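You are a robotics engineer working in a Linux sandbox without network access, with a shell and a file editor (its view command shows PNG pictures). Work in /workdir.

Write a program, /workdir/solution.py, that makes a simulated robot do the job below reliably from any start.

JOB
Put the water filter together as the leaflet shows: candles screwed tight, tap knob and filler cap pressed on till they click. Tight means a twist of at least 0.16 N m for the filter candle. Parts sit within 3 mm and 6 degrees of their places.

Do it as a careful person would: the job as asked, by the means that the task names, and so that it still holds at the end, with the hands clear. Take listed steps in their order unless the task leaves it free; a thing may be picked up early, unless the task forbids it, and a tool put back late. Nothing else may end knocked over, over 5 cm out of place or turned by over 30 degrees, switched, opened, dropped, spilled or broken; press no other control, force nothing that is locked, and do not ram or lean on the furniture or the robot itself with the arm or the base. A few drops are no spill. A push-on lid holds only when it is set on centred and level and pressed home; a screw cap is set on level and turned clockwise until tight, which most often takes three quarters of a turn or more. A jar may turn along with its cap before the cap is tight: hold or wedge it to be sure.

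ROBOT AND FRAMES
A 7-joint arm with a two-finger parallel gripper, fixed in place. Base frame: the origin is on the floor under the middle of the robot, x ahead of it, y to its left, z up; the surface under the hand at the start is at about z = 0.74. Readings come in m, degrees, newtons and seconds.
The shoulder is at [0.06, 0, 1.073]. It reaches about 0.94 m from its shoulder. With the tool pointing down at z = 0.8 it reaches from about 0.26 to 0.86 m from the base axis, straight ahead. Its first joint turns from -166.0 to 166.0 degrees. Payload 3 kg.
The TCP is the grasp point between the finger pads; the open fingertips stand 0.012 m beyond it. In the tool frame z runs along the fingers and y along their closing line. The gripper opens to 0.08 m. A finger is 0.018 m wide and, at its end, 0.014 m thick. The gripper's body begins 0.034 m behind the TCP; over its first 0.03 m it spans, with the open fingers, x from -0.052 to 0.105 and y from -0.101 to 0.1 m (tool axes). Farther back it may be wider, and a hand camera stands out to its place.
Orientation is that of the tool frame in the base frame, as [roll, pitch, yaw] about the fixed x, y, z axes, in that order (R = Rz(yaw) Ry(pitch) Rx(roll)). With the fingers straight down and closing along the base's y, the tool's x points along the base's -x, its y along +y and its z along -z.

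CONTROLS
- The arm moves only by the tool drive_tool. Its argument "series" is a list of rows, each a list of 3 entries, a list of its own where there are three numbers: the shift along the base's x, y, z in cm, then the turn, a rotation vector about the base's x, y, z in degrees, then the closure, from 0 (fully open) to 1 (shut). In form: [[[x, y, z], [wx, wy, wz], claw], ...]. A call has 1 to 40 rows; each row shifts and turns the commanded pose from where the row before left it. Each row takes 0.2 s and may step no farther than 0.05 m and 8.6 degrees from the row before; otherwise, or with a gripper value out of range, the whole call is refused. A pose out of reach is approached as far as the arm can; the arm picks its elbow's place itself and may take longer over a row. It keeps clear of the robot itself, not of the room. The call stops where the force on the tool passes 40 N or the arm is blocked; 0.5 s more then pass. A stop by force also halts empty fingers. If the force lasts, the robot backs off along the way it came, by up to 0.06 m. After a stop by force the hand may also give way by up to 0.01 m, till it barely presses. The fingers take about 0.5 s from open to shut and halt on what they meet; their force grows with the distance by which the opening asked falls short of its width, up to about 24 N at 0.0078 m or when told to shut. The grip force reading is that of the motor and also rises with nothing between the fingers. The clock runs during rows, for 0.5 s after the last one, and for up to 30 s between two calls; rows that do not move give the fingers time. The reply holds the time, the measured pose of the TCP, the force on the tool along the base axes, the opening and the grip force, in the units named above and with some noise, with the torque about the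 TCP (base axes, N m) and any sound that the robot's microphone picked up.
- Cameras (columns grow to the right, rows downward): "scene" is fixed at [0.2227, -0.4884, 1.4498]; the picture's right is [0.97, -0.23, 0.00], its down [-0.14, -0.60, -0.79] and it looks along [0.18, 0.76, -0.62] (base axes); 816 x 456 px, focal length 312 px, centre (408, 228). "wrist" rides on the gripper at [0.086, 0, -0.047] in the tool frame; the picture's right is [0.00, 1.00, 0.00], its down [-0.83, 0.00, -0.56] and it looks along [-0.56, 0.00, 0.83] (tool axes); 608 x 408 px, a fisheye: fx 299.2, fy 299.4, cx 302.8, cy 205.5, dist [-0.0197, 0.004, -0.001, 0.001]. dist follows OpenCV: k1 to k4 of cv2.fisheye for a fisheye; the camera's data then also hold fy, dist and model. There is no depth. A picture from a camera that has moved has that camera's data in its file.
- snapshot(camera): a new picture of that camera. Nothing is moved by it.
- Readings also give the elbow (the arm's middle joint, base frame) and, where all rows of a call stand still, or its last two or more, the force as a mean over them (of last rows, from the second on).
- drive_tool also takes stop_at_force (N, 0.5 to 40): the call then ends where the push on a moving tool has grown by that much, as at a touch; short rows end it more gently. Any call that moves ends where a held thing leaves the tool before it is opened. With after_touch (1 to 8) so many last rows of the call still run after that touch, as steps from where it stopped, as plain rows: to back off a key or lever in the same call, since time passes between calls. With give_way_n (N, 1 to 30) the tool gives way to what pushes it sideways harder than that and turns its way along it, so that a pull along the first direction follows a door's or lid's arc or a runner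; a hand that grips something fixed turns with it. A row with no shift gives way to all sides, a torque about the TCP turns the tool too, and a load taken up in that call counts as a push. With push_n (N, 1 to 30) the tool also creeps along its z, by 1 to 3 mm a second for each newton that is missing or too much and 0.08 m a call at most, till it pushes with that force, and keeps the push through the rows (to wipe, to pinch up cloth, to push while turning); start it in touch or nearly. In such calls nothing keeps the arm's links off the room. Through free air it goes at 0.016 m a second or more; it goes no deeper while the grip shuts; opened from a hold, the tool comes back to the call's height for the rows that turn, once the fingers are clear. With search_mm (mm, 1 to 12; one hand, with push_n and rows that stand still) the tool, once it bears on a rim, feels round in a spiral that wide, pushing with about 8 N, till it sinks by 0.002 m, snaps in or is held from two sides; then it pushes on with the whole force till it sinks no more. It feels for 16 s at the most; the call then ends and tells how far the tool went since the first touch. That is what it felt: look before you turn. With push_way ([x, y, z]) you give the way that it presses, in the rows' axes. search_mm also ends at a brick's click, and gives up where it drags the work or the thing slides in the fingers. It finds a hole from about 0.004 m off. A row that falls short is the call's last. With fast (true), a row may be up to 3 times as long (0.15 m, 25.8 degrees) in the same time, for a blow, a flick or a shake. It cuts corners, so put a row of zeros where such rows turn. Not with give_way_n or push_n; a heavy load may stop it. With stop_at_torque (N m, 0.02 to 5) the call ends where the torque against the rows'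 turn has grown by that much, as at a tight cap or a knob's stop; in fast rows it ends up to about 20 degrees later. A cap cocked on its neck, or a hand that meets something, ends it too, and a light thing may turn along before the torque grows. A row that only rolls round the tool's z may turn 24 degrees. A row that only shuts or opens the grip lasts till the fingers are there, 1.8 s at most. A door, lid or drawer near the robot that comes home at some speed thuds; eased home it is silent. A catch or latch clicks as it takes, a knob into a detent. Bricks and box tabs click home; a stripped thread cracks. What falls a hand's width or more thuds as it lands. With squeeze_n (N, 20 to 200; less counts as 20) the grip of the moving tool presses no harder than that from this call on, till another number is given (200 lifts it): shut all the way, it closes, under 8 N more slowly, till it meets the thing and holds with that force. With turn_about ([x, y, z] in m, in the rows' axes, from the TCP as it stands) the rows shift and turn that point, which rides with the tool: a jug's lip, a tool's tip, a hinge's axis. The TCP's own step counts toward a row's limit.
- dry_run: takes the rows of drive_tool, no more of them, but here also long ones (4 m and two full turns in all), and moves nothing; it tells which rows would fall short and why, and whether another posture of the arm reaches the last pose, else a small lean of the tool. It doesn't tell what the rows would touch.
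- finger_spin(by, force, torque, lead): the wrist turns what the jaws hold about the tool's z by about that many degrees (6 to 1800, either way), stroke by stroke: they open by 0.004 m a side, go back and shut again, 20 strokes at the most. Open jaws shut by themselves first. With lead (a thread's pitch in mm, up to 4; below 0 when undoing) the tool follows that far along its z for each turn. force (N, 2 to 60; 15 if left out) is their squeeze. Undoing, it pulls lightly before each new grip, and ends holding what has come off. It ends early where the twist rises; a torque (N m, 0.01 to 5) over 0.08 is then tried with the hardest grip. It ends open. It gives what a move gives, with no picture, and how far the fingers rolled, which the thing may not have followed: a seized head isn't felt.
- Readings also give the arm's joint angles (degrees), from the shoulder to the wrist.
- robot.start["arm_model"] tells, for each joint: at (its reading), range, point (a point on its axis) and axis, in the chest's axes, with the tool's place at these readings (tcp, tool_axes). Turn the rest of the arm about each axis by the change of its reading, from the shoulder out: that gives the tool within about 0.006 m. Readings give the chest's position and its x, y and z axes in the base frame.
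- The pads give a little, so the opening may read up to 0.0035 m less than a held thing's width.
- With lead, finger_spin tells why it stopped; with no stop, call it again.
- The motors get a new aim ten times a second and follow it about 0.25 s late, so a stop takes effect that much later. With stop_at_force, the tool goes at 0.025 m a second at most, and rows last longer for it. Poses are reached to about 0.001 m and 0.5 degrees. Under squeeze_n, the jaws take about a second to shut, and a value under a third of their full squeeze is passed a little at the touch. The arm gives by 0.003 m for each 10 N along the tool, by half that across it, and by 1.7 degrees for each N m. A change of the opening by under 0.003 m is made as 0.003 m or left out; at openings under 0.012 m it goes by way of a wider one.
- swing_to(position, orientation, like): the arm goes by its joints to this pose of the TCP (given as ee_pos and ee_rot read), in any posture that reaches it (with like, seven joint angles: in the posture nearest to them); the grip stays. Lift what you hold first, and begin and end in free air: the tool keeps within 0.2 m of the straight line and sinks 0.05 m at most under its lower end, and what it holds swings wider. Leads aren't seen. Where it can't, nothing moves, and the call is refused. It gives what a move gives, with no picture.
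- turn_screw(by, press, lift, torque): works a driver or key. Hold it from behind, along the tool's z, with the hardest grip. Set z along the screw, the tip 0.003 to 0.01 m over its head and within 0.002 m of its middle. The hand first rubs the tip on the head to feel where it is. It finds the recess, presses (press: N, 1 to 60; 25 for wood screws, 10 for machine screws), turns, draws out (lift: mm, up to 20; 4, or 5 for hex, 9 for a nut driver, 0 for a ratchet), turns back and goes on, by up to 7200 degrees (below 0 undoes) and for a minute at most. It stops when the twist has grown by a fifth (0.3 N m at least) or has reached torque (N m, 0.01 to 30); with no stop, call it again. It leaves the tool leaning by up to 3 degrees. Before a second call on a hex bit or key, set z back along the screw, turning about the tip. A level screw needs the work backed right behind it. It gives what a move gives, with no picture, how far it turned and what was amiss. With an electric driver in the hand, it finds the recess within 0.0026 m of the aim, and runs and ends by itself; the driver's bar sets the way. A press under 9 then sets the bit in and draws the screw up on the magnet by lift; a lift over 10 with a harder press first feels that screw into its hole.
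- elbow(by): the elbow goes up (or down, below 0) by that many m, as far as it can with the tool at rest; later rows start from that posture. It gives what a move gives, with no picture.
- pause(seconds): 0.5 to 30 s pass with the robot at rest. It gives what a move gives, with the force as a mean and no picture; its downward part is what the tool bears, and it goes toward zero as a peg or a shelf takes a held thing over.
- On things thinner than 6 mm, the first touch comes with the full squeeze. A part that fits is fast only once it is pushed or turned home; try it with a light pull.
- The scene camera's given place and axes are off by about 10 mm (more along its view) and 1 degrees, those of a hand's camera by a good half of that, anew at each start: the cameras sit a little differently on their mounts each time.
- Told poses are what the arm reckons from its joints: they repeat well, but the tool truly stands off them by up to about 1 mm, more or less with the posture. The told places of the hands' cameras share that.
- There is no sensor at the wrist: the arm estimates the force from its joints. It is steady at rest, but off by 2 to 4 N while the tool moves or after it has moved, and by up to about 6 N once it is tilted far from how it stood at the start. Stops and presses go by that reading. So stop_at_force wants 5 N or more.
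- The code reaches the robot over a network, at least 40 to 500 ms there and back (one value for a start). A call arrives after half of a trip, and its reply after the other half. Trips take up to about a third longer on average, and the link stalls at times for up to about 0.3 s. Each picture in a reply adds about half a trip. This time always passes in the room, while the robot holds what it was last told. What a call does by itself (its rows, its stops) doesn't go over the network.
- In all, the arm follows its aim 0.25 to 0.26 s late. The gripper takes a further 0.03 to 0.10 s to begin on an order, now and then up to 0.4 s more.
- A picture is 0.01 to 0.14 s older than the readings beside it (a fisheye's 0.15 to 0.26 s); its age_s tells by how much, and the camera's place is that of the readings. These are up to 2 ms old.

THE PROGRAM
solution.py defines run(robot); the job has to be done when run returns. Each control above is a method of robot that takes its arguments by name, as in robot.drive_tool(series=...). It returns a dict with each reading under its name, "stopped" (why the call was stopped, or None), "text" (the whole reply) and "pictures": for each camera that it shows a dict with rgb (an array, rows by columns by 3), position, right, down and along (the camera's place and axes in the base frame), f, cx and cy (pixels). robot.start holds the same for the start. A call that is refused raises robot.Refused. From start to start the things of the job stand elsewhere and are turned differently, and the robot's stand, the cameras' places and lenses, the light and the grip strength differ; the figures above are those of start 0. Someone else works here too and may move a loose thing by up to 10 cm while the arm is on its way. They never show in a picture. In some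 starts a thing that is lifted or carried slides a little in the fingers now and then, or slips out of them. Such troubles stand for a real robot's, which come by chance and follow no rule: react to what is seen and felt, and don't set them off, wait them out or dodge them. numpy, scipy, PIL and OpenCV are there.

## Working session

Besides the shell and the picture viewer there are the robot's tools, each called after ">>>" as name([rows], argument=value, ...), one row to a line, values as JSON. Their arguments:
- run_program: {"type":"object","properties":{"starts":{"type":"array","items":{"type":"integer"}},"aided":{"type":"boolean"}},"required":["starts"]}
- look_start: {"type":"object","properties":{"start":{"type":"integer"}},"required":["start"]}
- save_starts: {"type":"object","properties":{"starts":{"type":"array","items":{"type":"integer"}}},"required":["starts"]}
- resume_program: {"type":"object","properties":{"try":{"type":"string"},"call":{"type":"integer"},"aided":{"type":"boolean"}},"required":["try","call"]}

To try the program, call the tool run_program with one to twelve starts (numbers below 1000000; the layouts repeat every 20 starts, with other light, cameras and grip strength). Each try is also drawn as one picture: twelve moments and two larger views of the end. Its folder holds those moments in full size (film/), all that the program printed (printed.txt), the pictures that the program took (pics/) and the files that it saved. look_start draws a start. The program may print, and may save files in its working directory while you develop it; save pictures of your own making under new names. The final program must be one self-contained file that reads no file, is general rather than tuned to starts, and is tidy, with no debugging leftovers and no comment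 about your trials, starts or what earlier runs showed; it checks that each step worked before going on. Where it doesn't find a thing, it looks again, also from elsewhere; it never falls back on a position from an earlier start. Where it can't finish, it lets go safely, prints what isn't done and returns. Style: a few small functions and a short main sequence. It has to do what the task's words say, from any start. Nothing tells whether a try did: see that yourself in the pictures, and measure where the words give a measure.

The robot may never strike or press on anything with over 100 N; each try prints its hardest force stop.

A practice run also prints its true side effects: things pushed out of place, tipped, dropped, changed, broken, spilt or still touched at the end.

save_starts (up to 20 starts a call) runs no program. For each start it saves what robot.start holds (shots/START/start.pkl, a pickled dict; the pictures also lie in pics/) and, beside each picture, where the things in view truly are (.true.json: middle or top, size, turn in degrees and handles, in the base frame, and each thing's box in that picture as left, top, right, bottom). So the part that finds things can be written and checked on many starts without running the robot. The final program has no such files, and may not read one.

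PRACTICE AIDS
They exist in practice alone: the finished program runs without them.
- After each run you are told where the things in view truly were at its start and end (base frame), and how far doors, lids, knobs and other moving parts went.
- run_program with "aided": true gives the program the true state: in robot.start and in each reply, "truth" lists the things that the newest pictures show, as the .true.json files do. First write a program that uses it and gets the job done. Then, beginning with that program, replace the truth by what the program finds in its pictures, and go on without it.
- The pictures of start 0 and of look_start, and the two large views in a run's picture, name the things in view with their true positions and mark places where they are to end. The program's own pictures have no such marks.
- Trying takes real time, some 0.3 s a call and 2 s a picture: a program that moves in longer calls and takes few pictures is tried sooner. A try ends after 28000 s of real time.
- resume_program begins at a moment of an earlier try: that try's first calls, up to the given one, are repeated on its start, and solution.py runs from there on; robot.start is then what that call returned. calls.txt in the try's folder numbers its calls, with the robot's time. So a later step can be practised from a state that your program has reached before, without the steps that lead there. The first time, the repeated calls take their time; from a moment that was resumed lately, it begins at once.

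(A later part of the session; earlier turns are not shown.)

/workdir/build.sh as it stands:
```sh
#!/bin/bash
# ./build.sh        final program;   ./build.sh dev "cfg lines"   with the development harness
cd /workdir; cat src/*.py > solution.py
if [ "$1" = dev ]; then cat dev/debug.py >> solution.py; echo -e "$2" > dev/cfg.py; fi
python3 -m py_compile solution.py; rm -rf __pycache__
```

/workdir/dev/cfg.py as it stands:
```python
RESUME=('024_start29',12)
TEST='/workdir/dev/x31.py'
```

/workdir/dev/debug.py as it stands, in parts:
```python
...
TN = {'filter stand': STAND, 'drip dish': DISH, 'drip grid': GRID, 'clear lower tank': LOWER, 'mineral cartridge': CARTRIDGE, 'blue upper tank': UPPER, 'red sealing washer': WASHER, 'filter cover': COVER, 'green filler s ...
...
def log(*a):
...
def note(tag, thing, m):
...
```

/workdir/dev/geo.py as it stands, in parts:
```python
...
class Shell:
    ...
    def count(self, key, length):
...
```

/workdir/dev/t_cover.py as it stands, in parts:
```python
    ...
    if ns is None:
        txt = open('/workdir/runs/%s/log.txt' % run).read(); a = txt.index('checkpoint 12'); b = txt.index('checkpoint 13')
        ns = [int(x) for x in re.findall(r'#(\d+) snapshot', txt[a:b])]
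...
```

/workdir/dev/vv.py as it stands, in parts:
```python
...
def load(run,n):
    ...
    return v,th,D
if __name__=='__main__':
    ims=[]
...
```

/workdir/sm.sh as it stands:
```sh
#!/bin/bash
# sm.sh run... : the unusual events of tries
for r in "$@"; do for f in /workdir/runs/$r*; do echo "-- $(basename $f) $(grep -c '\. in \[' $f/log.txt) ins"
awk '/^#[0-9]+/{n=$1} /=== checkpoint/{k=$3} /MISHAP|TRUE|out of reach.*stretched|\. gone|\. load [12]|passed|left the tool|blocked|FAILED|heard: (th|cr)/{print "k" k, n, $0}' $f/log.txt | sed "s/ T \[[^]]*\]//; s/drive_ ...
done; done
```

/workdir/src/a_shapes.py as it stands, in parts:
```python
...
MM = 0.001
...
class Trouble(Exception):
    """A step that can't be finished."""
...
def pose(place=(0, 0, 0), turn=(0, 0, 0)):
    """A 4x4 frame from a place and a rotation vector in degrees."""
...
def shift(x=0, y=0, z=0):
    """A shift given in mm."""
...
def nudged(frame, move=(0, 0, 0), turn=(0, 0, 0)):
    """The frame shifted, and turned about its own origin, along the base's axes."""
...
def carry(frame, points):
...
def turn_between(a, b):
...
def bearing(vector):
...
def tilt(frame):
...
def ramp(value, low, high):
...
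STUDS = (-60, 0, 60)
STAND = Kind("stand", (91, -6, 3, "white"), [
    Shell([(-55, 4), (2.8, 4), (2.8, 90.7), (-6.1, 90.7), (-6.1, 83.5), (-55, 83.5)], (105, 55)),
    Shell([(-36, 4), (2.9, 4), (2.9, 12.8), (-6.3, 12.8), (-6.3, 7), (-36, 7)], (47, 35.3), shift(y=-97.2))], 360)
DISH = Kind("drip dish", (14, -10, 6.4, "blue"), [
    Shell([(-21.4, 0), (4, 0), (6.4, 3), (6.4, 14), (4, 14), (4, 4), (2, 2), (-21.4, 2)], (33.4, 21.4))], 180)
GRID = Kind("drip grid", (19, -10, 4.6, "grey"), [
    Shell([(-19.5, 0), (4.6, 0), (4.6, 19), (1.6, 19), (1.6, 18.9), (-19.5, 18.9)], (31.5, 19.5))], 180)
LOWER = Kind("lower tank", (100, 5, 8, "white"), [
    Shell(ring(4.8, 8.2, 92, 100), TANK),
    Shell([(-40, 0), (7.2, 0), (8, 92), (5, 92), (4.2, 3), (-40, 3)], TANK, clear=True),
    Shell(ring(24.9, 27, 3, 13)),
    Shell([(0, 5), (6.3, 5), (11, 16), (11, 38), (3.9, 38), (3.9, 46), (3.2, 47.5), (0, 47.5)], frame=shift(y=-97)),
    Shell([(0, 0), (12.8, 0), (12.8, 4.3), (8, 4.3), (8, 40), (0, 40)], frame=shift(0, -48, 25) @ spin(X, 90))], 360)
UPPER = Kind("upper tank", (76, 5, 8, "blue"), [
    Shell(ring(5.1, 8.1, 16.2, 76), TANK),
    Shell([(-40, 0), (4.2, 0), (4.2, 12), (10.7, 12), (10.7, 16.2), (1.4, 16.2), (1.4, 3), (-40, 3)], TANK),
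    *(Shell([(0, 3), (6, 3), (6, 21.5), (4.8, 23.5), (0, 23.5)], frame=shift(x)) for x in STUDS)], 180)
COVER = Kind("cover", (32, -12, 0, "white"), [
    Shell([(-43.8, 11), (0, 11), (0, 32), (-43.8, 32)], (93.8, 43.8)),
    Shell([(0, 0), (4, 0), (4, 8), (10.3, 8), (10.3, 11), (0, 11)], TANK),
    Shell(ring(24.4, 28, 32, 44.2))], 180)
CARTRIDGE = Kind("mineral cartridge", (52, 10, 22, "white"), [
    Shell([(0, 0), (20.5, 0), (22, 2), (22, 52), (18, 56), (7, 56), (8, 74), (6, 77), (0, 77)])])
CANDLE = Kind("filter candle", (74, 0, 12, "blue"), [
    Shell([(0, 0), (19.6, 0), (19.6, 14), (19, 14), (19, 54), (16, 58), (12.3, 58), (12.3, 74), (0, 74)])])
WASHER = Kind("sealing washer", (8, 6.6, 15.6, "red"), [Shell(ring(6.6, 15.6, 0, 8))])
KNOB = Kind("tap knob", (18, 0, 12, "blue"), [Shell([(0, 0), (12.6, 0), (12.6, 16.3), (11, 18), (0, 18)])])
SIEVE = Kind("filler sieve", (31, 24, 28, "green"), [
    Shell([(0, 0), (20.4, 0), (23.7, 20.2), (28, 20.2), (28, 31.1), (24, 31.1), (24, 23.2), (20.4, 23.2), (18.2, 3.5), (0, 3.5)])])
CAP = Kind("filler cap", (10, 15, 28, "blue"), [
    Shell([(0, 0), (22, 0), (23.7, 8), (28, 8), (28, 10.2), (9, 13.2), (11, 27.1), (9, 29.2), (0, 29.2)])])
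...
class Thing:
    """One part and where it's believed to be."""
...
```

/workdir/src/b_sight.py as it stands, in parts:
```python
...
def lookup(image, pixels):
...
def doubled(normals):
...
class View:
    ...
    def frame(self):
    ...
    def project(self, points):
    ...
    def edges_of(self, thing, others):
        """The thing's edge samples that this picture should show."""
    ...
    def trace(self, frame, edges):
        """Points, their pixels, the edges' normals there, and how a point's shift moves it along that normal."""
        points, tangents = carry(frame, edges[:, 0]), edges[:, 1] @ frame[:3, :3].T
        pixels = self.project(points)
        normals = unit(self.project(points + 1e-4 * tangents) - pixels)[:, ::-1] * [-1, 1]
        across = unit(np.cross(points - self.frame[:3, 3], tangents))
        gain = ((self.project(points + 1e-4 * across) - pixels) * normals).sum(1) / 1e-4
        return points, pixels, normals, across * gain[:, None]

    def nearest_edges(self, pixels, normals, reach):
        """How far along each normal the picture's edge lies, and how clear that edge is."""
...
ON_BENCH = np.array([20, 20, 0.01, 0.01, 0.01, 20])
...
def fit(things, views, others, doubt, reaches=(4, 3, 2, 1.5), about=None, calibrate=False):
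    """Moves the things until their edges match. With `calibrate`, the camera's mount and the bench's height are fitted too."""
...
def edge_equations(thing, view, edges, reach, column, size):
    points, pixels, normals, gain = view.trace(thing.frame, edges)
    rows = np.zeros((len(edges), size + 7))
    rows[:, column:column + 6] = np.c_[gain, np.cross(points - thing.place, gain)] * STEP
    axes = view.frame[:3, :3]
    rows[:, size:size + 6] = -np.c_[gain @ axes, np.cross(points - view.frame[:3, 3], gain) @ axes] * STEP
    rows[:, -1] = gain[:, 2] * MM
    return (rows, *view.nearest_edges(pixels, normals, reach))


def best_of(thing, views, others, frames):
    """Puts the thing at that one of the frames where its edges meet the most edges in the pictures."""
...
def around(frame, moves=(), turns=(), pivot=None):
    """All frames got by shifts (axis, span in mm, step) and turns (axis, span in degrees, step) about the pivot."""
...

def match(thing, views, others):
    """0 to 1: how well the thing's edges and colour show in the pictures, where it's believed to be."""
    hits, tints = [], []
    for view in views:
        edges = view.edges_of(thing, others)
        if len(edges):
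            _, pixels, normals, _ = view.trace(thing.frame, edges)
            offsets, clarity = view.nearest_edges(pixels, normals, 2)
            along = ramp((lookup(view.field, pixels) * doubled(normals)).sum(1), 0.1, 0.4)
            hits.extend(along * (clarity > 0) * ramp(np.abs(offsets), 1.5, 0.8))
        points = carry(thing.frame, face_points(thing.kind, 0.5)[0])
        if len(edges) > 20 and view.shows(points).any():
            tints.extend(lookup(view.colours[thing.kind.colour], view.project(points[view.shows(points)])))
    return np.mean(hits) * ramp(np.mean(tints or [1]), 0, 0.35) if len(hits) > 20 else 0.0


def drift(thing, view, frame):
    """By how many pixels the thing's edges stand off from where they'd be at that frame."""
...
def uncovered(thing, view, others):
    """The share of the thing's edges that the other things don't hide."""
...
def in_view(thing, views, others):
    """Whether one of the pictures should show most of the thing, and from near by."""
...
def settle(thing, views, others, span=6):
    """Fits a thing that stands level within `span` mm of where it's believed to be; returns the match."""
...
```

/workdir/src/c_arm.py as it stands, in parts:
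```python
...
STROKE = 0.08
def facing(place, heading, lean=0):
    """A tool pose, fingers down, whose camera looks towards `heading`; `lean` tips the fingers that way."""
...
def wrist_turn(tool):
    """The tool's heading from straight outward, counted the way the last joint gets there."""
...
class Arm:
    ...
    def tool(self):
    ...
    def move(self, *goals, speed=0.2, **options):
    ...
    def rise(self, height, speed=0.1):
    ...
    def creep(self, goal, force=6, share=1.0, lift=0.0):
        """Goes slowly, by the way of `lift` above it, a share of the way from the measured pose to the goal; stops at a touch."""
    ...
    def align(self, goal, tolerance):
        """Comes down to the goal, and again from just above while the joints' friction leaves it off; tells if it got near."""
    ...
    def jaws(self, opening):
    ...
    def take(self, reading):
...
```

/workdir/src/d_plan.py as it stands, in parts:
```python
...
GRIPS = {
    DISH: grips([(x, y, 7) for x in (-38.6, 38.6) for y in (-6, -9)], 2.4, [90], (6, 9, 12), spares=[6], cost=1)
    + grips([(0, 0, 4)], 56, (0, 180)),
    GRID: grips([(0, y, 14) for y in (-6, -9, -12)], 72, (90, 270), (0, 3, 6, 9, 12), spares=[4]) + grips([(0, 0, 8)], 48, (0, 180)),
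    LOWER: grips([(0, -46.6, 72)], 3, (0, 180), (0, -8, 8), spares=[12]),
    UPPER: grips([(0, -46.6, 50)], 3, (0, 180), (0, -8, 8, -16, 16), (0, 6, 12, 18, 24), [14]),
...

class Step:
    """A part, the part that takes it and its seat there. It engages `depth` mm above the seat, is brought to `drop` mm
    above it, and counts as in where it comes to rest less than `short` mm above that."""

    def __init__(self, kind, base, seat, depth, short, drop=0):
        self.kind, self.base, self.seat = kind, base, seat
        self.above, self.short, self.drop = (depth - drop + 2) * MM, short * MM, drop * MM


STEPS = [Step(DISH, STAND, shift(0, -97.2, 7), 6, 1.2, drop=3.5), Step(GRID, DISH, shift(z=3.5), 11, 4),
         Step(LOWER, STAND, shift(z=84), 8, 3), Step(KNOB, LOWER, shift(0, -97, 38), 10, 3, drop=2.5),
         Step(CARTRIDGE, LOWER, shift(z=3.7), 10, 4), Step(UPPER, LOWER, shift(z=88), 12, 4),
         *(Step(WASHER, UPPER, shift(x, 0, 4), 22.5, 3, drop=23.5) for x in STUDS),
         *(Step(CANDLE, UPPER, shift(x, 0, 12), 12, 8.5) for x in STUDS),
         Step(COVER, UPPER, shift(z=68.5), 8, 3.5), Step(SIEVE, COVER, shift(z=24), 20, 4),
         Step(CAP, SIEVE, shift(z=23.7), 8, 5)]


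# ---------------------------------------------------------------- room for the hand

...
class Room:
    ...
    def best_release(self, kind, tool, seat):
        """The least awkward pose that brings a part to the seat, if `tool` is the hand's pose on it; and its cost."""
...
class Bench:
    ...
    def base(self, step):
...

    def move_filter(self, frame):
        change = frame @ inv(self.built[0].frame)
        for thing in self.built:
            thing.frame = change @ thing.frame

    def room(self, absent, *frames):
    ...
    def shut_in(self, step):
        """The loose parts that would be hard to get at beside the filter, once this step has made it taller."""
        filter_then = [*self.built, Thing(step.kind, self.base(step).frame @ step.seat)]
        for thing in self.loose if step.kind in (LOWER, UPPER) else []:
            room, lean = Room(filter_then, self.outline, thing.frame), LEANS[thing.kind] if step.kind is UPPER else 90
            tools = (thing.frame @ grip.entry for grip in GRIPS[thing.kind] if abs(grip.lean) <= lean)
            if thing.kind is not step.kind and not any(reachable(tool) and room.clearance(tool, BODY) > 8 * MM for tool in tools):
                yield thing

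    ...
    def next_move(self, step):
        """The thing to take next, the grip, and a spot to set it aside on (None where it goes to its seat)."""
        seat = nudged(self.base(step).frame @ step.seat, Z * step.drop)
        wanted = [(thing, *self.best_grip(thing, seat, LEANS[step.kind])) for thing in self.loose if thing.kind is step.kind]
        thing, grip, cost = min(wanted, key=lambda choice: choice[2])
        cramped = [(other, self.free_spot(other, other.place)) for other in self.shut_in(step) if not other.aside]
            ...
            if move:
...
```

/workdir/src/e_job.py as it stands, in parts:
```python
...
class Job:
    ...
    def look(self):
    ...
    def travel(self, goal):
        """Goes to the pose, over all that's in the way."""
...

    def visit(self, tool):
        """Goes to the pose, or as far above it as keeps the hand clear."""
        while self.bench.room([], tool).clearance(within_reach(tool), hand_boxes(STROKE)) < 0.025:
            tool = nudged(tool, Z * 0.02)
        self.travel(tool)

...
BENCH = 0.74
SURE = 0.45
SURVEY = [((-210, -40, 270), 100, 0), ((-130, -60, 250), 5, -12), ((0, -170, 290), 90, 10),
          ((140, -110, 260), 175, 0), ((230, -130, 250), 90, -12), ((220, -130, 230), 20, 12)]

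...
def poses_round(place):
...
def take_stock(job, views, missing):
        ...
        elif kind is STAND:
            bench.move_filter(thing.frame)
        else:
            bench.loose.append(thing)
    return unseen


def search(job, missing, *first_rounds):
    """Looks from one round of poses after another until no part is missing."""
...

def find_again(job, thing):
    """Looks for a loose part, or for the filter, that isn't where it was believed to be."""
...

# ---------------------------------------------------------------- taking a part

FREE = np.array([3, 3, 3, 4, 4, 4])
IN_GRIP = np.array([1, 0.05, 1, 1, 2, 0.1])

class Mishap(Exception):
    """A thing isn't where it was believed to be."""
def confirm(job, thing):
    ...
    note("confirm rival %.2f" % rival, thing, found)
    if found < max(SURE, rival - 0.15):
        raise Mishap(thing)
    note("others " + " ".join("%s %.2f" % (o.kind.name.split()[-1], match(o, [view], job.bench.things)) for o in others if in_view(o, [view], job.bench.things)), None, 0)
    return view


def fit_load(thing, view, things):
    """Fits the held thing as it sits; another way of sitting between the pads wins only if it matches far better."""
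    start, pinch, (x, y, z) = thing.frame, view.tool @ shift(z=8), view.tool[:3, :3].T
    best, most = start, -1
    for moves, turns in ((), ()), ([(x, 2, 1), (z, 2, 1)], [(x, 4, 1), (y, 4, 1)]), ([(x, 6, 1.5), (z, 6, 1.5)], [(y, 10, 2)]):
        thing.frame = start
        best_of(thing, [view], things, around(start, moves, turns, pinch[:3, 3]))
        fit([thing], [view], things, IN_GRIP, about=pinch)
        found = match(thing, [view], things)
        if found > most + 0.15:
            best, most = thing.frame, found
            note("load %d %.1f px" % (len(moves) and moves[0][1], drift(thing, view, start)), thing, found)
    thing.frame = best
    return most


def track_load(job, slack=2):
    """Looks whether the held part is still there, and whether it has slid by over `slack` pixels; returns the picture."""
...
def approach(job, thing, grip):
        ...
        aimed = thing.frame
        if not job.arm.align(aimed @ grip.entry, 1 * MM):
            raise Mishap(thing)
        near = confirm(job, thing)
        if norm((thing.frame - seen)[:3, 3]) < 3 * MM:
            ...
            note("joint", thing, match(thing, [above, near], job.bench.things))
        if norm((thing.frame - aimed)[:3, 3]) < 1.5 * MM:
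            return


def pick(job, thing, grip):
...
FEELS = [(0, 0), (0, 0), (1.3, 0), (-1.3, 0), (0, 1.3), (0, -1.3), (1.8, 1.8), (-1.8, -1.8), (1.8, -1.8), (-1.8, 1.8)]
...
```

```bash
cd /workdir && python3 - <<'EOF'
def sub(path, a, b):
    s = open(path).read(); assert s.count(a) == 1, (path, a); open(path, 'w').write(s.replace(a, b))
b = 'src/b_sight.py'
sub(b, '''def match(thing, views, others):''', '''def hits(view, frame, edges):
    """0 to 1 for each edge sample: whether the picture has an edge there, running the same way."""
    _, pixels, normals, _ = view.trace(frame, edges)
    offsets, clarity = view.nearest_edges(pixels, normals, 2)
    along = ramp((lookup(view.field, pixels) * doubled(normals)).sum(1), 0.1, 0.4)
    return along * (clarity > 0) * ramp(np.abs(offsets), 1.5, 0.8)


def gain(view, edges, old, new):
    """How much better the edges match at the new frame than at the old, judged where the two differ."""
    _, pixels, normals, _ = view.trace(old, edges)
    apart = np.abs(((view.trace(new, edges)[1] - pixels) * normals).sum(1)) > 1.5
    return (hits(view, new, edges) - hits(view, old, edges))[apart].sum() / (apart.sum() + 10)


def match(thing, views, others):''')
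sub(b, '''    hits, tints = [], []''', '''    found, tints = [], []''')
sub(b, '''            _, pixels, normals, _ = view.trace(thing.frame, edges)
            offsets, clarity = view.nearest_edges(pixels, normals, 2)
            along = ramp((lookup(view.field, pixels) * doubled(normals)).sum(1), 0.1, 0.4)
            hits.extend(along * (clarity > 0) * ramp(np.abs(offsets), 1.5, 0.8))
''', '''            found.extend(hits(view, thing.frame, edges))
''')
sub(b, "return np.mean(hits) * ramp(np.mean(tints or [1]), 0, 0.35) if len(hits) > 20 else 0.0", "return np.mean(found) * ramp(np.mean(tints or [1]), 0, 0.35) if len(found) > 20 else 0.0")
s = open(b).read().replace("gain = ((self.project(points + 1e-4 * across)", "scale = ((self.project(points + 1e-4 * across)").replace("across * gain[:, None]", "across * scale[:, None]").replace("points, pixels, normals, gain = view", "points, pixels, normals, rate = view").replace("np.c_[gain, np.cross(points - thing.place, gain)]", "np.c_[rate, np.cross(points - thing.place, rate)]").replace("-np.c_[gain @ axes, np.cross(points - view.frame[:3, 3], gain) @ axes]", "-np.c_[rate @ axes, np.cross(points - view.frame[:3, 3], rate) @ axes]").replace("rows[:, -1] = gain[:, 2]", "rows[:, -1] = rate[:, 2]")
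open(b, 'w').write(s)
EOF
cat > dev/t_slide.py <<'EOF'
from vv import *
import collections, multiprocessing as mp
np.set_printoptions(suppress=True,linewidth=200,precision=1)
IN_GRIP = np.array([1, 0.05, 1, 1, 2, 0.1])
def hyps(thing, view, things):
    start, pinch, (x, y, z) = thing.frame, view.tool @ shift(z=8), view.tool[:3, :3].T; out=[]
    for moves, turns in ((), ()), ([(x, 2, 1), (z, 2, 1)], [(x, 4, 1), (y, 4, 1)]), ([(x, 6, 1.5), (z, 7.5, 1.5)], [(y, 10, 2)]), ([(Z, 9, 1)], [(y, 8, 1)]):
        thing.frame = start
        best_of(thing, [view], things, around(start, moves, turns, pinch[:3, 3]))
        fit([thing], [view], things, IN_GRIP, about=pinch); out.append((thing.frame, match(thing, [view], things)))
    thing.frame = start
    return out
def work(a):
    run, n = a
    v,th,D=load(run,n); t=D['held']; T=[q for q in D['truth'] if TN.get(q['name']) is t.kind]
    if not T: return []
    mid=carry(t.frame,t.kind.box.mean(0)); q=min(T,key=lambda q:norm(q['centre']-mid))
    if norm(q['centre']-mid)>2.6*MM or abs(q['tilt']-tilt(t.frame))>2: return []
    true=t.frame; pinch=v.tool@shift(z=8); res=[]
    for name,(dz,dx,ry) in dict(none=(0,0,0),z3=(3,0,0),z6=(6,0,0),r5=(0,0,5),rm5=(0,0,-5),zr=(4,1,4)).items():
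        t.frame=start=nudged(pinch@pose([dx*MM,0,0],Y*ry)@inv(pinch)@true,Z*dz*MM)
        edges=v.edges_of(t,th)
        if len(edges)<=20: continue
        H=hyps(t,v,th); row=[]
        for mode in MODES:
            best,most=H[0]
            for i in mode[2]:
                f,m=H[i]
                if (m>most+mode[1]) if mode[0]=='m' else gain(v,edges,best,f)>mode[1]: best,most=f,m
            d=(best-true)[:3,3]/MM; row.append((norm(d[:2])>1.8 or abs(d[2])>2.2 or norm(turn_between(best,true))>3))
        res.append((t.kind.name,name,row))
    return res
MODES=[('m',.15,(1,2)),('m',.08,(1,2)),('g',.15,(1,2)),('g',.25,(1,2)),('g',.15,(3,1)),('g',.25,(3,1)),('g',.15,(3,1,2)),('g',.1,(3,1))]
if __name__=='__main__':
    jobs=[]
    for f in sorted(glob.glob('/workdir/runs/024_*/log.txt')):
        L=open(f).read().split('\n'); seen=set(); k=0
        for i,l in enumerate(L):
            if 'checkpoint' in l: k=l.split()[2]
            if '. base' in l and k not in seen:
                seen.add(k); j=i
                while not L[j].startswith('#'): j-=1
                jobs.append((f.split('/')[-2],int(L[j].split()[0][1:])))
    R=[r for rs in mp.Pool().map(work,jobs) for r in rs]; print(MODES)
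    for key in (0,1):
        d=collections.defaultdict(list)
        for r in R: d[r[key]].append(r[2])
        for k,v in d.items(): print('%-18s'%k,len(v),np.sum(v,0))
EOF
cd dev; nproc; export OMP_NUM_THREADS=1; time python3 t_slide.py
```

```text
2
[('m', 0.15, (1, 2)), ('m', 0.08, (1, 2)), ('g', 0.15, (1, 2)), ('g', 0.25, (1, 2)), ('g', 0.15, (3, 1)), ('g', 0.25, (3, 1)), ('g', 0.15, (3, 1, 2)), ('g', 0.1, (3, 1))]
drip dish          72 [25 15 18 25  9 17  9  3]
drip grid          72 [11  6  6 10  3  5  3  1]
lower tank         72 [9 4 8 9 4 9 4 1]
tap knob           72 [30 25 24 33  3 18  3  2]
mineral cartridge  72 [16  2  1  9  0  8  0  0]
upper tank         58 [ 9  6  6 14  3 11  3  2]
sealing washer     156 [75 80 84 85 31 40 40 33]
filter candle      144 [55 18 18 41 13 47  8  6]
cover              48 [0 0 0 1 0 1 0 0]
filler sieve       42 [2 1 1 2 0 3 0 0]
filler cap         42 [8 2 4 5 4 4 4 2]
none               142 [0 5 4 1 4 1 4 8]
z3                 142 [39 28 23 36 13 30 12  6]
z6                 142 [49 28 35 41  1 16  3  1]
r5                 141 [38 20 23 40 15 34 17 10]
rm5                142 [44 28 37 54 25 48 28 15]
zr                 141 [70 50 48 62 12 34 10 10]
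real	0m47.651s
user	1m28.006s
sys	0m3.447s
```

```bash
cd /workdir/dev && python3 - <<'EOF'
s=open('t_slide.py').read()
s=s.replace("for i in mode[2]:","for i,thr in zip(mode[2],mode[1]):").replace("(m>most+mode[1]) if mode[0]=='m' else gain(v,edges,best,f)>mode[1]","gain(v,edges,best,f)>thr")
s=s.replace("norm(turn_between(best,true))>3)","norm(turn_between(best,true))>(7 if t.kind is WASHER else 3))")
s=s[:s.index("MODES=[")]+"MODES=[('g',(.1,),(3,)),('g',(.05,),(3,)),('g',(.1,.1),(3,1)),('g',(.1,.2),(3,1)),('g',(.1,.3),(3,1)),('g',(.1,.3,.3),(3,1,2)),('g',(.15,.3),(3,1))]\n"+s[s.index("if __name__"):]
open('t_slide.py','w').write(s)
EOF
export OMP_NUM_THREADS=1; python3 t_slide.py
```

```text
[('g', (0.1,), (3,)), ('g', (0.05,), (3,)), ('g', (0.1, 0.1), (3, 1)), ('g', (0.1, 0.2), (3, 1)), ('g', (0.1, 0.3), (3, 1)), ('g', (0.1, 0.3, 0.3), (3, 1, 2)), ('g', (0.15, 0.3), (3, 1))]
drip dish          72 [ 3  0  3  4  4  5 10]
drip grid          72 [1 1 1 1 1 1 3]
lower tank         72 [1 0 1 1 1 1 4]
tap knob           72 [4 1 2 3 4 4 5]
mineral cartridge  72 [0 0 0 0 0 0 1]
upper tank         58 [2 2 2 2 2 2 3]
sealing washer     156 [ 1  1 18 11  4  7  4]
filter candle      144 [ 7  4  6  6  7  8 16]
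cover              48 [0 0 0 0 0 0 0]
filler sieve       42 [0 0 0 0 0 0 0]
filler cap         42 [2 2 2 3 2 1 2]
none               142 [0 0 6 3 0 0 0]
z3                 142 [2 0 2 2 2 3 9]
z6                 142 [1 0 1 1 1 1 1]
r5                 141 [ 5  2  8  8  6  6 12]
rm5                142 [ 5  2  9 10  8 10 16]
zr                 141 [ 8  7  9  7  8  9 10]
```

```bash
cd /workdir/dev && cat > t_base.py <<'EOF'
from vv import *
import collections, multiprocessing as mp
np.set_printoptions(suppress=True,linewidth=200,precision=1)
def work(a):
    run,n,k=a; v,th,D=load(run,n); step=STEPS[k]; base=next(t for t in th if t.kind is step.base); t=D['held']
    def err(t):
        T=[q for q in D['truth'] if TN.get(q['name']) is t.kind]
        if not T: return None
        mid=carry(t.frame,t.kind.box.mean(0)); q=min(T,key=lambda q:norm(q['centre']-mid)); return (mid-q['centre'])[:2]/MM
    eh=err(t)
    if eh is None or err(base) is None: return []
    start=base.frame; rng=np.random.default_rng(n); res=[]
    for off in (0,1.5,1.5):
        a=rng.uniform(0,6.3); s=nudged(start,np.array([np.cos(a),np.sin(a),0])*off*MM); row=[]
        for mode in range(6):
            base.frame=s
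            if mode==1: settle(base,[v],th)
            if mode==2: fit([base],[v],th,ON_BENCH)
            if mode==3: fit([base],[v],th,np.array([.3,.3,.01,.01,.01,.2]))
            if mode==4: fit([base],[v],th,np.array([.5,.5,.01,.01,.01,.3]),(6,4,3,2,1.5))
            if mode==5: fit([base],[v],th,np.array([.15,.15,.01,.01,.01,.1]))
            row.append(norm(err(base)-eh))
        res.append((step.kind.name,off,row,len(v.edges_of(base,th))))
    return res
if __name__=='__main__':
    jobs=[]
    for f in sorted(glob.glob('/workdir/runs/024_*/log.txt')):
        L=open(f).read().split('\n'); seen=set(); k=0
        for i,l in enumerate(L):
            if 'checkpoint' in l: k=int(l.split()[2])
            if '. base' in l and k not in seen:
                seen.add(k); j=i
                while not L[j].startswith('#'): j-=1
                jobs.append((f.split('/')[-2],int(L[j].split()[0][1:]),k))
    R=[r for rs in mp.Pool().map(work,jobs) for r in rs]
    d=collections.defaultdict(list)
    for r in R: d[r[0]].append(r[2]+[r[3]]); d[r[1]].append(r[2]+[r[3]])
    for k,v in d.items(): print('%-18s'%k,len(v),np.mean(v,0),np.max(v,0)[:-1],np.min(v,0)[-1])
EOF
export OMP_NUM_THREADS=1; python3 t_base.py; python3 vv.py 024_start30 139e 145e
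```

```text
drip dish          36 [  1.5   0.9   0.9   1.1   0.9   1.4 302.6] [3.4 1.8 2.3 3.  2.5 3.1] 254.0
0                  150 [  1.    1.1   1.    0.9   0.8   0.9 440.7] [ 3.8 11.8 13.5  3.8  3.6  3.8] 4.0
1.5                300 [  1.8   1.1   1.1   1.4   1.1   1.6 439.9] [ 5.1 10.3  7.3  5.1  5.5  5.1] 2.0
drip grid          36 [  2.    0.8   1.5   1.9   1.7   2.  211.6] [5.1 2.6 6.7 5.1 5.5 5.1] 185.0
lower tank         36 [  1.4   1.    0.9   1.1   0.9   1.3 508.4] [2.9 1.8 1.8 2.5 2.  2.9] 378.0
tap knob           36 [  1.2   0.7   0.7   0.9   0.7   1.2 535. ] [2.8 1.4 1.4 2.6 1.6 2.7] 422.0
mineral cartridge  36 [  1.4   0.6   0.9   0.9   0.9   1.2 846.8] [2.9 1.  3.7 3.5 3.7 3.1] 694.0
upper tank         36 [ 1.4  2.9  1.5  1.3  1.3  1.4 64.2] [ 2.7 10.3  5.8  2.6  2.4  2.7] 2.0
sealing washer     90 [  1.6   0.9   1.    1.2   1.    1.5 505.7] [4.1 2.1 3.4 4.  3.4 4.1] 358.0
filter candle      78 [  1.5   0.6   1.    1.1   0.9   1.3 588.7] [3.2 1.1 3.5 3.3 3.3 3.2] 466.0
cover              24 [  1.6   2.8   2.4   1.5   1.5   1.5 278.7] [ 3.7 11.8 13.5  3.3  3.   3.6] 55.0
filler sieve       21 [  1.3   0.6   0.7   0.9   0.6   1.3 392.7] [2.5 1.2 2.6 2.5 1.5 2.3] 301.0
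filler cap         21 [  1.5   1.1   1.1   1.2   1.1   1.5 136. ] [2.6 1.7 1.7 2.1 1.7 2.6] 124.0
```

View /workdir/pics/m.png

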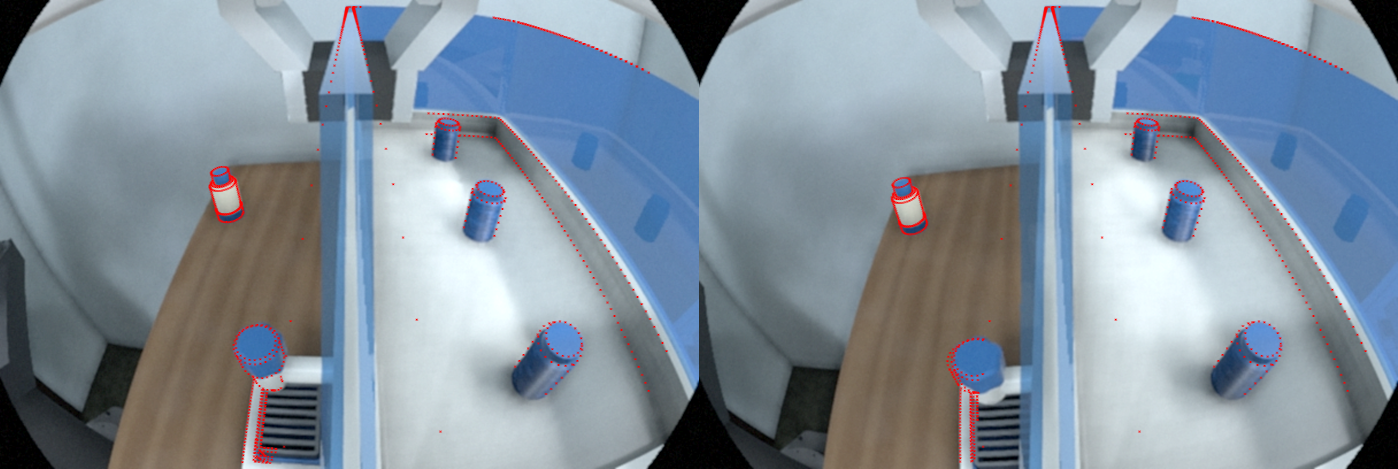

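```bash
cd /workdir/dev && python3 - <<'EOF'
s=open('t_base.py').read()
s=s.replace("len(v.edges_of(base,th))))","len(v.edges_of(base,th)),uncovered(base,v,th)))")
s=s[:s.index("    d=collections")]+'''
    for name in ('upper tank','cover','filler cap','drip grid'):
        print(name, ' '.join('%d/%.2f:%.1f>%.1f'%(r[3],r[4],r[2][0],r[2][1]) for r in sorted(R,key=lambda r:r[3]) if r[0]==name and r[1]==0))
'''
s=s.replace("for mode in range(6)","for mode in range(2)")
open('t_base2.py','w').write(s)
EOF
export OMP_NUM_THREADS=1; python3 t_base2.py
```

```text
upper tank 15/0.01:1.5>8.3 25/0.02:0.3>2.8 27/0.03:0.9>9.5 35/0.03:0.8>0.1 37/0.03:0.4>1.5 37/0.04:1.0>1.6 40/0.04:1.2>2.2 43/0.04:0.4>2.2 49/0.05:0.9>0.5 70/0.06:0.7>2.2 77/0.07:0.6>0.4 316/0.29:0.7>1.7
cover 57/0.06:2.2>11.8 73/0.09:1.5>5.9 228/0.29:1.4>1.5 281/0.33:1.2>1.0 346/0.37:0.8>1.1 357/0.38:1.3>1.5 395/0.41:0.9>0.9 398/0.43:2.2>1.1
filler cap 127/0.52:1.8>1.7 132/0.54:1.3>1.3 134/0.54:0.3>0.3 138/0.56:0.6>0.9 139/0.57:1.1>1.2 140/0.56:0.6>0.8 143/0.58:1.0>1.3
drip grid 187/0.62:0.5>0.9 193/0.65:1.0>0.5 201/0.63:3.8>0.6 202/0.63:1.2>0.4 203/0.63:2.8>2.0 205/0.64:0.5>0.1 206/0.69:0.5>0.4 208/0.65:2.1>0.6 213/0.72:0.6>1.2 213/0.72:0.1>0.7 214/0.67:0.5>0.8 242/0.76:2.9>0.4
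```

```bash
cd /workdir && cp -r src /tmp/src_024 && python3 - <<'EOF'
def sub(path, a, b):
    s = open(path).read(); assert s.count(a) == 1, (path, a); open(path, 'w').write(s.replace(a, b))
d = 'src/d_plan.py'
s = open(d).read()
a, b = s.index('class Step:'), s.index('# ---------------------------------------------------------------- room for the hand')
s = s[:a] + '''class Step:
    """A part, the part that takes it, and where it rests there before any pressing or screwing.
    It engages `depth` mm above that seat and is let go `drop` mm above it."""

    def __init__(self, kind, base, seat, depth, drop=0):
        self.kind, self.base, self.seat = kind, base, seat
        self.rim, self.drop = (depth - drop) * MM, drop * MM


STEPS = [Step(DISH, STAND, shift(0, -97.2, 7), 6, 3.5), Step(GRID, DISH, shift(z=3.5), 11),
         Step(LOWER, STAND, shift(z=84), 8), Step(KNOB, LOWER, shift(0, -97, 40.2), 8, 0.3),
         Step(CARTRIDGE, LOWER, shift(z=3.7), 10), Step(UPPER, LOWER, shift(z=88), 12),
         *(Step(WASHER, UPPER, shift(x, 0, 4), 22.5, 23.5) for x in STUDS),
         *(Step(CANDLE, UPPER, shift(x, 0, 16.8), 7.5) for x in STUDS),
         Step(COVER, UPPER, shift(z=68.5), 8), Step(SIEVE, COVER, shift(z=24), 20), Step(CAP, SIEVE, shift(z=25.5), 6.5)]
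THREAD = 4.8 * MM


''' + s[b:]
s = s.replace('''    def move_filter(self, frame):''', '''    def seat(self, step):
        return self.base(step).frame @ step.seat

    def sits(self, thing, step):
        off = inv(self.seat(step)) @ thing.frame
        return thing.kind is step.kind and norm(off[:2, 3]) < 5 * MM and abs(off[2, 3]) < 3 * MM and tilt(off) < 4

    def move_filter(self, frame):''')
s = s.replace("Thing(step.kind, self.base(step).frame @ step.seat)", "Thing(step.kind, self.seat(step))").replace("nudged(self.base(step).frame @ step.seat, Z * step.drop)", "nudged(self.seat(step), Z * step.drop)")
open(d, 'w').write(s)

e = 'src/e_job.py'
s = open(e).read()
a, b = s.index('def find_again('), s.index('# ---------------------------------------------------------------- taking a part')
s = s[:a] + '''def at_seat(job, thing, seat):
    """Looks for the part at its seat, where it may also lie askew; tells whether it's there."""
    things, views = job.bench.things, []
    for swing, tips in (0, ()), (40, [(X, 8, 8), (Y, 8, 8)]):
        if swing:
            job.travel(nudged(job.arm.aim, turn=Z * swing * np.sign(45 - wrist_turn(job.arm.aim))))
        views.append(job.look())
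        fits = []
        for frame in around(seat, turns=tips):
            thing.frame = frame
            best_of(thing, views, things, around(frame, [(axis, 6 if tips else 3, 1.5) for axis in (X, Y, Z)]))
            fit([thing], views, things, FREE)
            fits.append((match(thing, views, things) - tilt(thing.frame) / 100, thing.frame))
        found, thing.frame = max(fits, key=lambda result: result[0])
        off = inv(seat) @ thing.frame
        note("seated %s %.1f" % ((off[:3, 3] / MM).round(1), tilt(off)), thing, found)
        if found > 0.35 and (swing or norm(off[:3, 3]) < 3 * MM and tilt(off) < 3):
            return True
    return False


def locate(job, thing, step):
    """Finds a part that has been let go, lost or moved: at the step's seat, or else on the bench."""
    place, seat = thing.place, job.bench.seat(step)
    if thing not in job.bench.loose:
        search(job, [STAND])
    elif thing.kind is not step.kind or norm((place - seat[:3, 3])[:2]) > 0.06 or not at_seat(job, thing, seat):
        job.bench.loose.remove(thing)
        search(job, [thing.kind], poses_round(place))


''' + s[b:]
s = s.replace('''            bench.move_filter(thing.frame)
''', '''            bench.move_filter(thing.frame)
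            fit(bench.built, views, bench.things, ON_BENCH)
''')
s = s.replace('''FREE = np.array([3, 3, 3, 4, 4, 4])
IN_GRIP''', 'IN_GRIP').replace('SURE = 0.45\n', 'SURE = 0.45\nFREE = np.array([3, 3, 3, 4, 4, 4])\n')
s = s.replace('''    def visit(self, tool):
        """Goes to the pose, or as far above it as keeps the hand clear."""
''', '''    def visit(self, tool):
        """Goes with open fingers to the pose, or as far above it as keeps the hand clear."""
        self.arm.closure = 0
''')
s = s.replace('''    if found < max(SURE, rival - 0.15):
        raise Mishap(thing)
    note("others " + " ".join("%s %.2f" % (o.kind.name.split()[-1], match(o, [view], job.bench.things)) for o in others if in_view(o, [view], job.bench.things)), None, 0)
''', '''    if found < max(0.33, rival - 0.15):
        thing.frame = before
        raise Mishap(thing)
''')
a, b = s.index('def fit_load('), s.index('def track_load(')
s = s[:a] + '''def fit_load(thing, view, things):
    """Fits the held thing as it sat, or else as it sits after sliding down or swinging between the pads."""
    start, pinch, edges = thing.frame, view.tool @ shift(z=8), view.edges_of(thing, things)
    fit([thing], [view], things, IN_GRIP, about=pinch)
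    firm, thing.frame = thing.frame, start
    best_of(thing, [view], things, around(start, [(Z, 9, 1)], [(pinch[:3, 1], 9, 1)], pinch[:3, 3]))
    fit([thing], [view], things, IN_GRIP, about=pinch)
    slid = gain(view, edges, firm, thing.frame)
    if slid < 0.05:
        thing.frame = firm
    note("load %d %.1f px %.2f" % (slid >= 0.05, drift(thing, view, start), slid), thing, match(thing, [view], things))
    return match(thing, [view], things)


''' + s[b:]
s = s.replace('''        if not job.arm.align(aimed @ grip.entry, 1 * MM):
            raise Mishap(thing)
''', '''        arrived = job.arm.align(aimed @ grip.entry, 1 * MM)
''').replace('''        if norm((thing.frame - aimed)[:3, 3]) < 1.5 * MM:
            return
''', '''        if arrived and norm((thing.frame - aimed)[:3, 3]) < 1.5 * MM:
            return
    if not arrived:
        raise Mishap(thing)
''')
a = s.index('FEELS = ')
s = s[:a] + '''FEELS = [(0, 0), (0, 0), (1.3, 0), (-1.3, 0), (0, 1.3), (0, -1.3)]


def carry_over(job, seat, height):
    """Brings the held part over the seat, turned as suits the hand; returns the seat turned that way."""
    goal = job.bench.room([job.held], seat).best_release(job.held.kind, inv(job.hold), seat)[0]
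    job.travel(nudged(goal, Z * height))
    return goal @ job.hold


def release(job):
    job.arm.jaws(max(job.arm.opening + 0.006, 0.015))
    job.held = None
    job.arm.rise(0.05)


def set_down(job, spot):
    thing = job.held
    spot = carry_over(job, spot, 0.04)
    with contextlib.suppress(Mishap):
        track_load(job)
    job.arm.creep(nudged(spot @ inv(job.hold), -Z * 0.003), 5)
    thing.frame = spot
    release(job)


def line_up(job, step, offset):
    """Brings the held part over its base, to just above where it engages; returns the hand's pose for letting go."""
    base, things, view = job.bench.base(step), job.bench.things, track_load(job)
    before = base.frame
    if uncovered(base, view, things) < 0.2 or settle(base, [view], things) < 0.35:
        base.frame = before
        if max(match(thing, [view], things) for thing in job.bench.built) < 0.35:
            raise Mishap(base)
    note("base", base, match(base, [view], things))
    for _ in range(3):
        goal, hold = nudged(job.bench.seat(step) @ offset @ inv(job.hold), Z * step.drop), job.hold
        job.arm.align(nudged(goal, Z * (step.rim + 0.002)), 0.4 * MM)
        track_load(job)
        if hold is job.hold:
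            break
    return goal


def insert(job, step):
    """Lowers the held part into its seat. Where it catches it's pushed a little harder; off a rim it's lifted again."""
    arm, seat = job.arm, job.bench.seat(step)
    turn = pose(turn=turn_between(np.eye(4), inv(seat) @ carry_over(job, nudged(seat, Z * step.drop), step.rim + 0.027)))
    for feel in FEELS:
        goal = line_up(job, step, shift(*feel) @ turn)
        for force in 5, 10:
            stopped = arm.creep(nudged(goal, -Z * (0.001 if step.drop else 0.005)), force)
            job.held.frame, left = arm.tool @ job.hold, (arm.tool - goal)[2, 3]
            note("in %s" % ((arm.tool - goal)[:3, 3] / MM).round(1), job.held, 0)
            if not stopped or left < (1.2 if step.drop else 2.5) * MM:
                return release(job)
            if left > step.rim - 2 * MM:
                break
        arm.move(nudged(goal, Z * (step.rim + 0.027)), speed=0.05)
    raise Mishap(job.bench.base(step))


def move_part(job, step):
    """Takes the step's part to its seat, or first sets aside what's in the way."""
    thing, grip, spot = job.bench.next_move(step)
    pick(job, thing, grip)
    if spot is None:
        insert(job, step)
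        locate(job, thing, step)
    else:
        thing.aside = True
        set_down(job, spot)


def put_in(job, step):
    """Goes on until a picture shows the step's part in its seat, finding again whatever has moved; returns the part."""
    bench = job.bench
    for _ in range(14):
        try:
            move_part(job, step)
        except Mishap as mishap:
            note("MISHAP", mishap.args[0], 0)
            set_down(job, job.taken_from) if job.held else job.arm.rise(0.05)
            locate(job, *mishap.args, step)
        for thing in bench.loose:
            if bench.sits(thing, step):
                off = inv(bench.seat(step)) @ thing.frame
                thing.frame = bench.seat(step) @ pose(np.clip(off[:3, 3], -MM, MM) * [1, 1, 0], Z * bearing(off[:3, 0]))
                bench.loose.remove(thing)
                bench.built.append(thing)
                return thing
    raise Trouble(f"the {step.kind.name} doesn't get into its seat")


# ---------------------------------------------------------------- pressing on and screwing tight

TIGHT = 0.26


def press(job, thing, tool, opening):
    """Pushes the thing down from this pose of the hand, harder at each try, until it clicks."""
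    arm = job.arm
    arm.closure, arm.clicked = 1 - opening / STROKE, False
    job.travel(nudged(tool, Z * 0.015))
    arm.align(tool, 0.7 * MM)
    for force in 16, 24, 32:
        if not arm.clicked:
            arm.creep(nudged(tool, -Z * 0.02), force)
            arm.move(nudged(arm.tool, Z * 0.0005))
    arm.rise(0.05, 0.03)
    if not arm.clicked:
        raise Trouble(f"the {thing.kind.name} doesn't click")
    thing.frame = thing.frame @ shift(z=-2)


def press_knob(job, knob):
    """One open finger presses the knob while the hand's body keeps the light tank from tipping."""
    tank = next(thing for thing in job.bench.built if thing.kind is LOWER)
    press(job, knob, tank.frame @ facing(np.array([0, -47, 73]) * MM, 180), STROKE)


def press_cap(job, cap):
    press(job, cap, facing(carry(cap.frame, Z * 0.045), bearing(-job.arm.tool[:3, 0])), 0)


def screw(job, candle):
    """Turns the candle down its stud until it takes the twist without turning on."""
    arm, tight = job.arm, False
    tool = job.bench.room([candle], candle.frame).best_release(CANDLE, GRIPS[CANDLE][0].tool, candle.frame)[0]
    arm.closure = 1 - 0.04 / STROKE
    job.travel(nudged(tool, Z * 0.03))
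    arm.align(tool, 0.7 * MM)
    for _ in range(6):
        if not tight:
            arm.take(job.robot.finger_spin(by=1440, force=24, torque=TIGHT, lead=1.6))
            reason = arm.reading["stopped"] or ""
            slips = re.search(r"at about ([\\d.]+) N m", reason)
            tight = float(slips[1]) > 0.2 if slips else "twist" in reason and arm.reading["fingers rolled"] < 30
    release(job)
    home = nudged(candle.frame, -Z * THREAD)
    if not (tight and at_seat(job, candle, home) and (candle.frame - home)[2, 3] < THREAD / 2):
        raise Trouble("a filter candle doesn't get tight")
    candle.frame = home


def assemble(job, step):
    """Does one step of the leaflet."""
    thing = put_in(job, step)
    fasten = {KNOB: press_knob, CANDLE: screw, CAP: press_cap}.get(step.kind)
    if fasten:
        fasten(job, thing)
'''
open(e, 'w').write(s)
EOF
grep -h "finger_spin" runs/02[124]_*/log.txt | grep -o "stopped: .*" | sed 's/[0-9.]\+/N/g' | sort | uniq -c; sed -i 's/load \[12\]/load 1/' sm.sh; ./build.sh dev ""
```

```text
      1 stopped: the grip shut on nothing
      4 stopped: the jaws are shut, and hold nothing
     73 stopped: the twist at the wrist rose to the torque asked for
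```

```bash
cd /workdir && cat build.sh && ls runs | tail -5 && wc -l src/*.py && ./build.sh dev "" && python3 -c "import ast;ast.parse(open('solution.py').read())"
```

```text
#!/bin/bash
# ./build.sh        final program;   ./build.sh dev "cfg lines"   with the development harness
cd /workdir; cat src/*.py > solution.py
if [ "$1" = dev ]; then cat dev/debug.py >> solution.py; echo -e "$2" > dev/cfg.py; fi
python3 -m py_compile solution.py; rm -rf __pycache__
024_start36
024_start37
024_start38
024_start39
025_start29
  233 src/a_shapes.py
  310 src/b_sight.py
  127 src/c_arm.py
  186 src/d_plan.py
  418 src/e_job.py
   23 src/f_main.py
 1297 total
```

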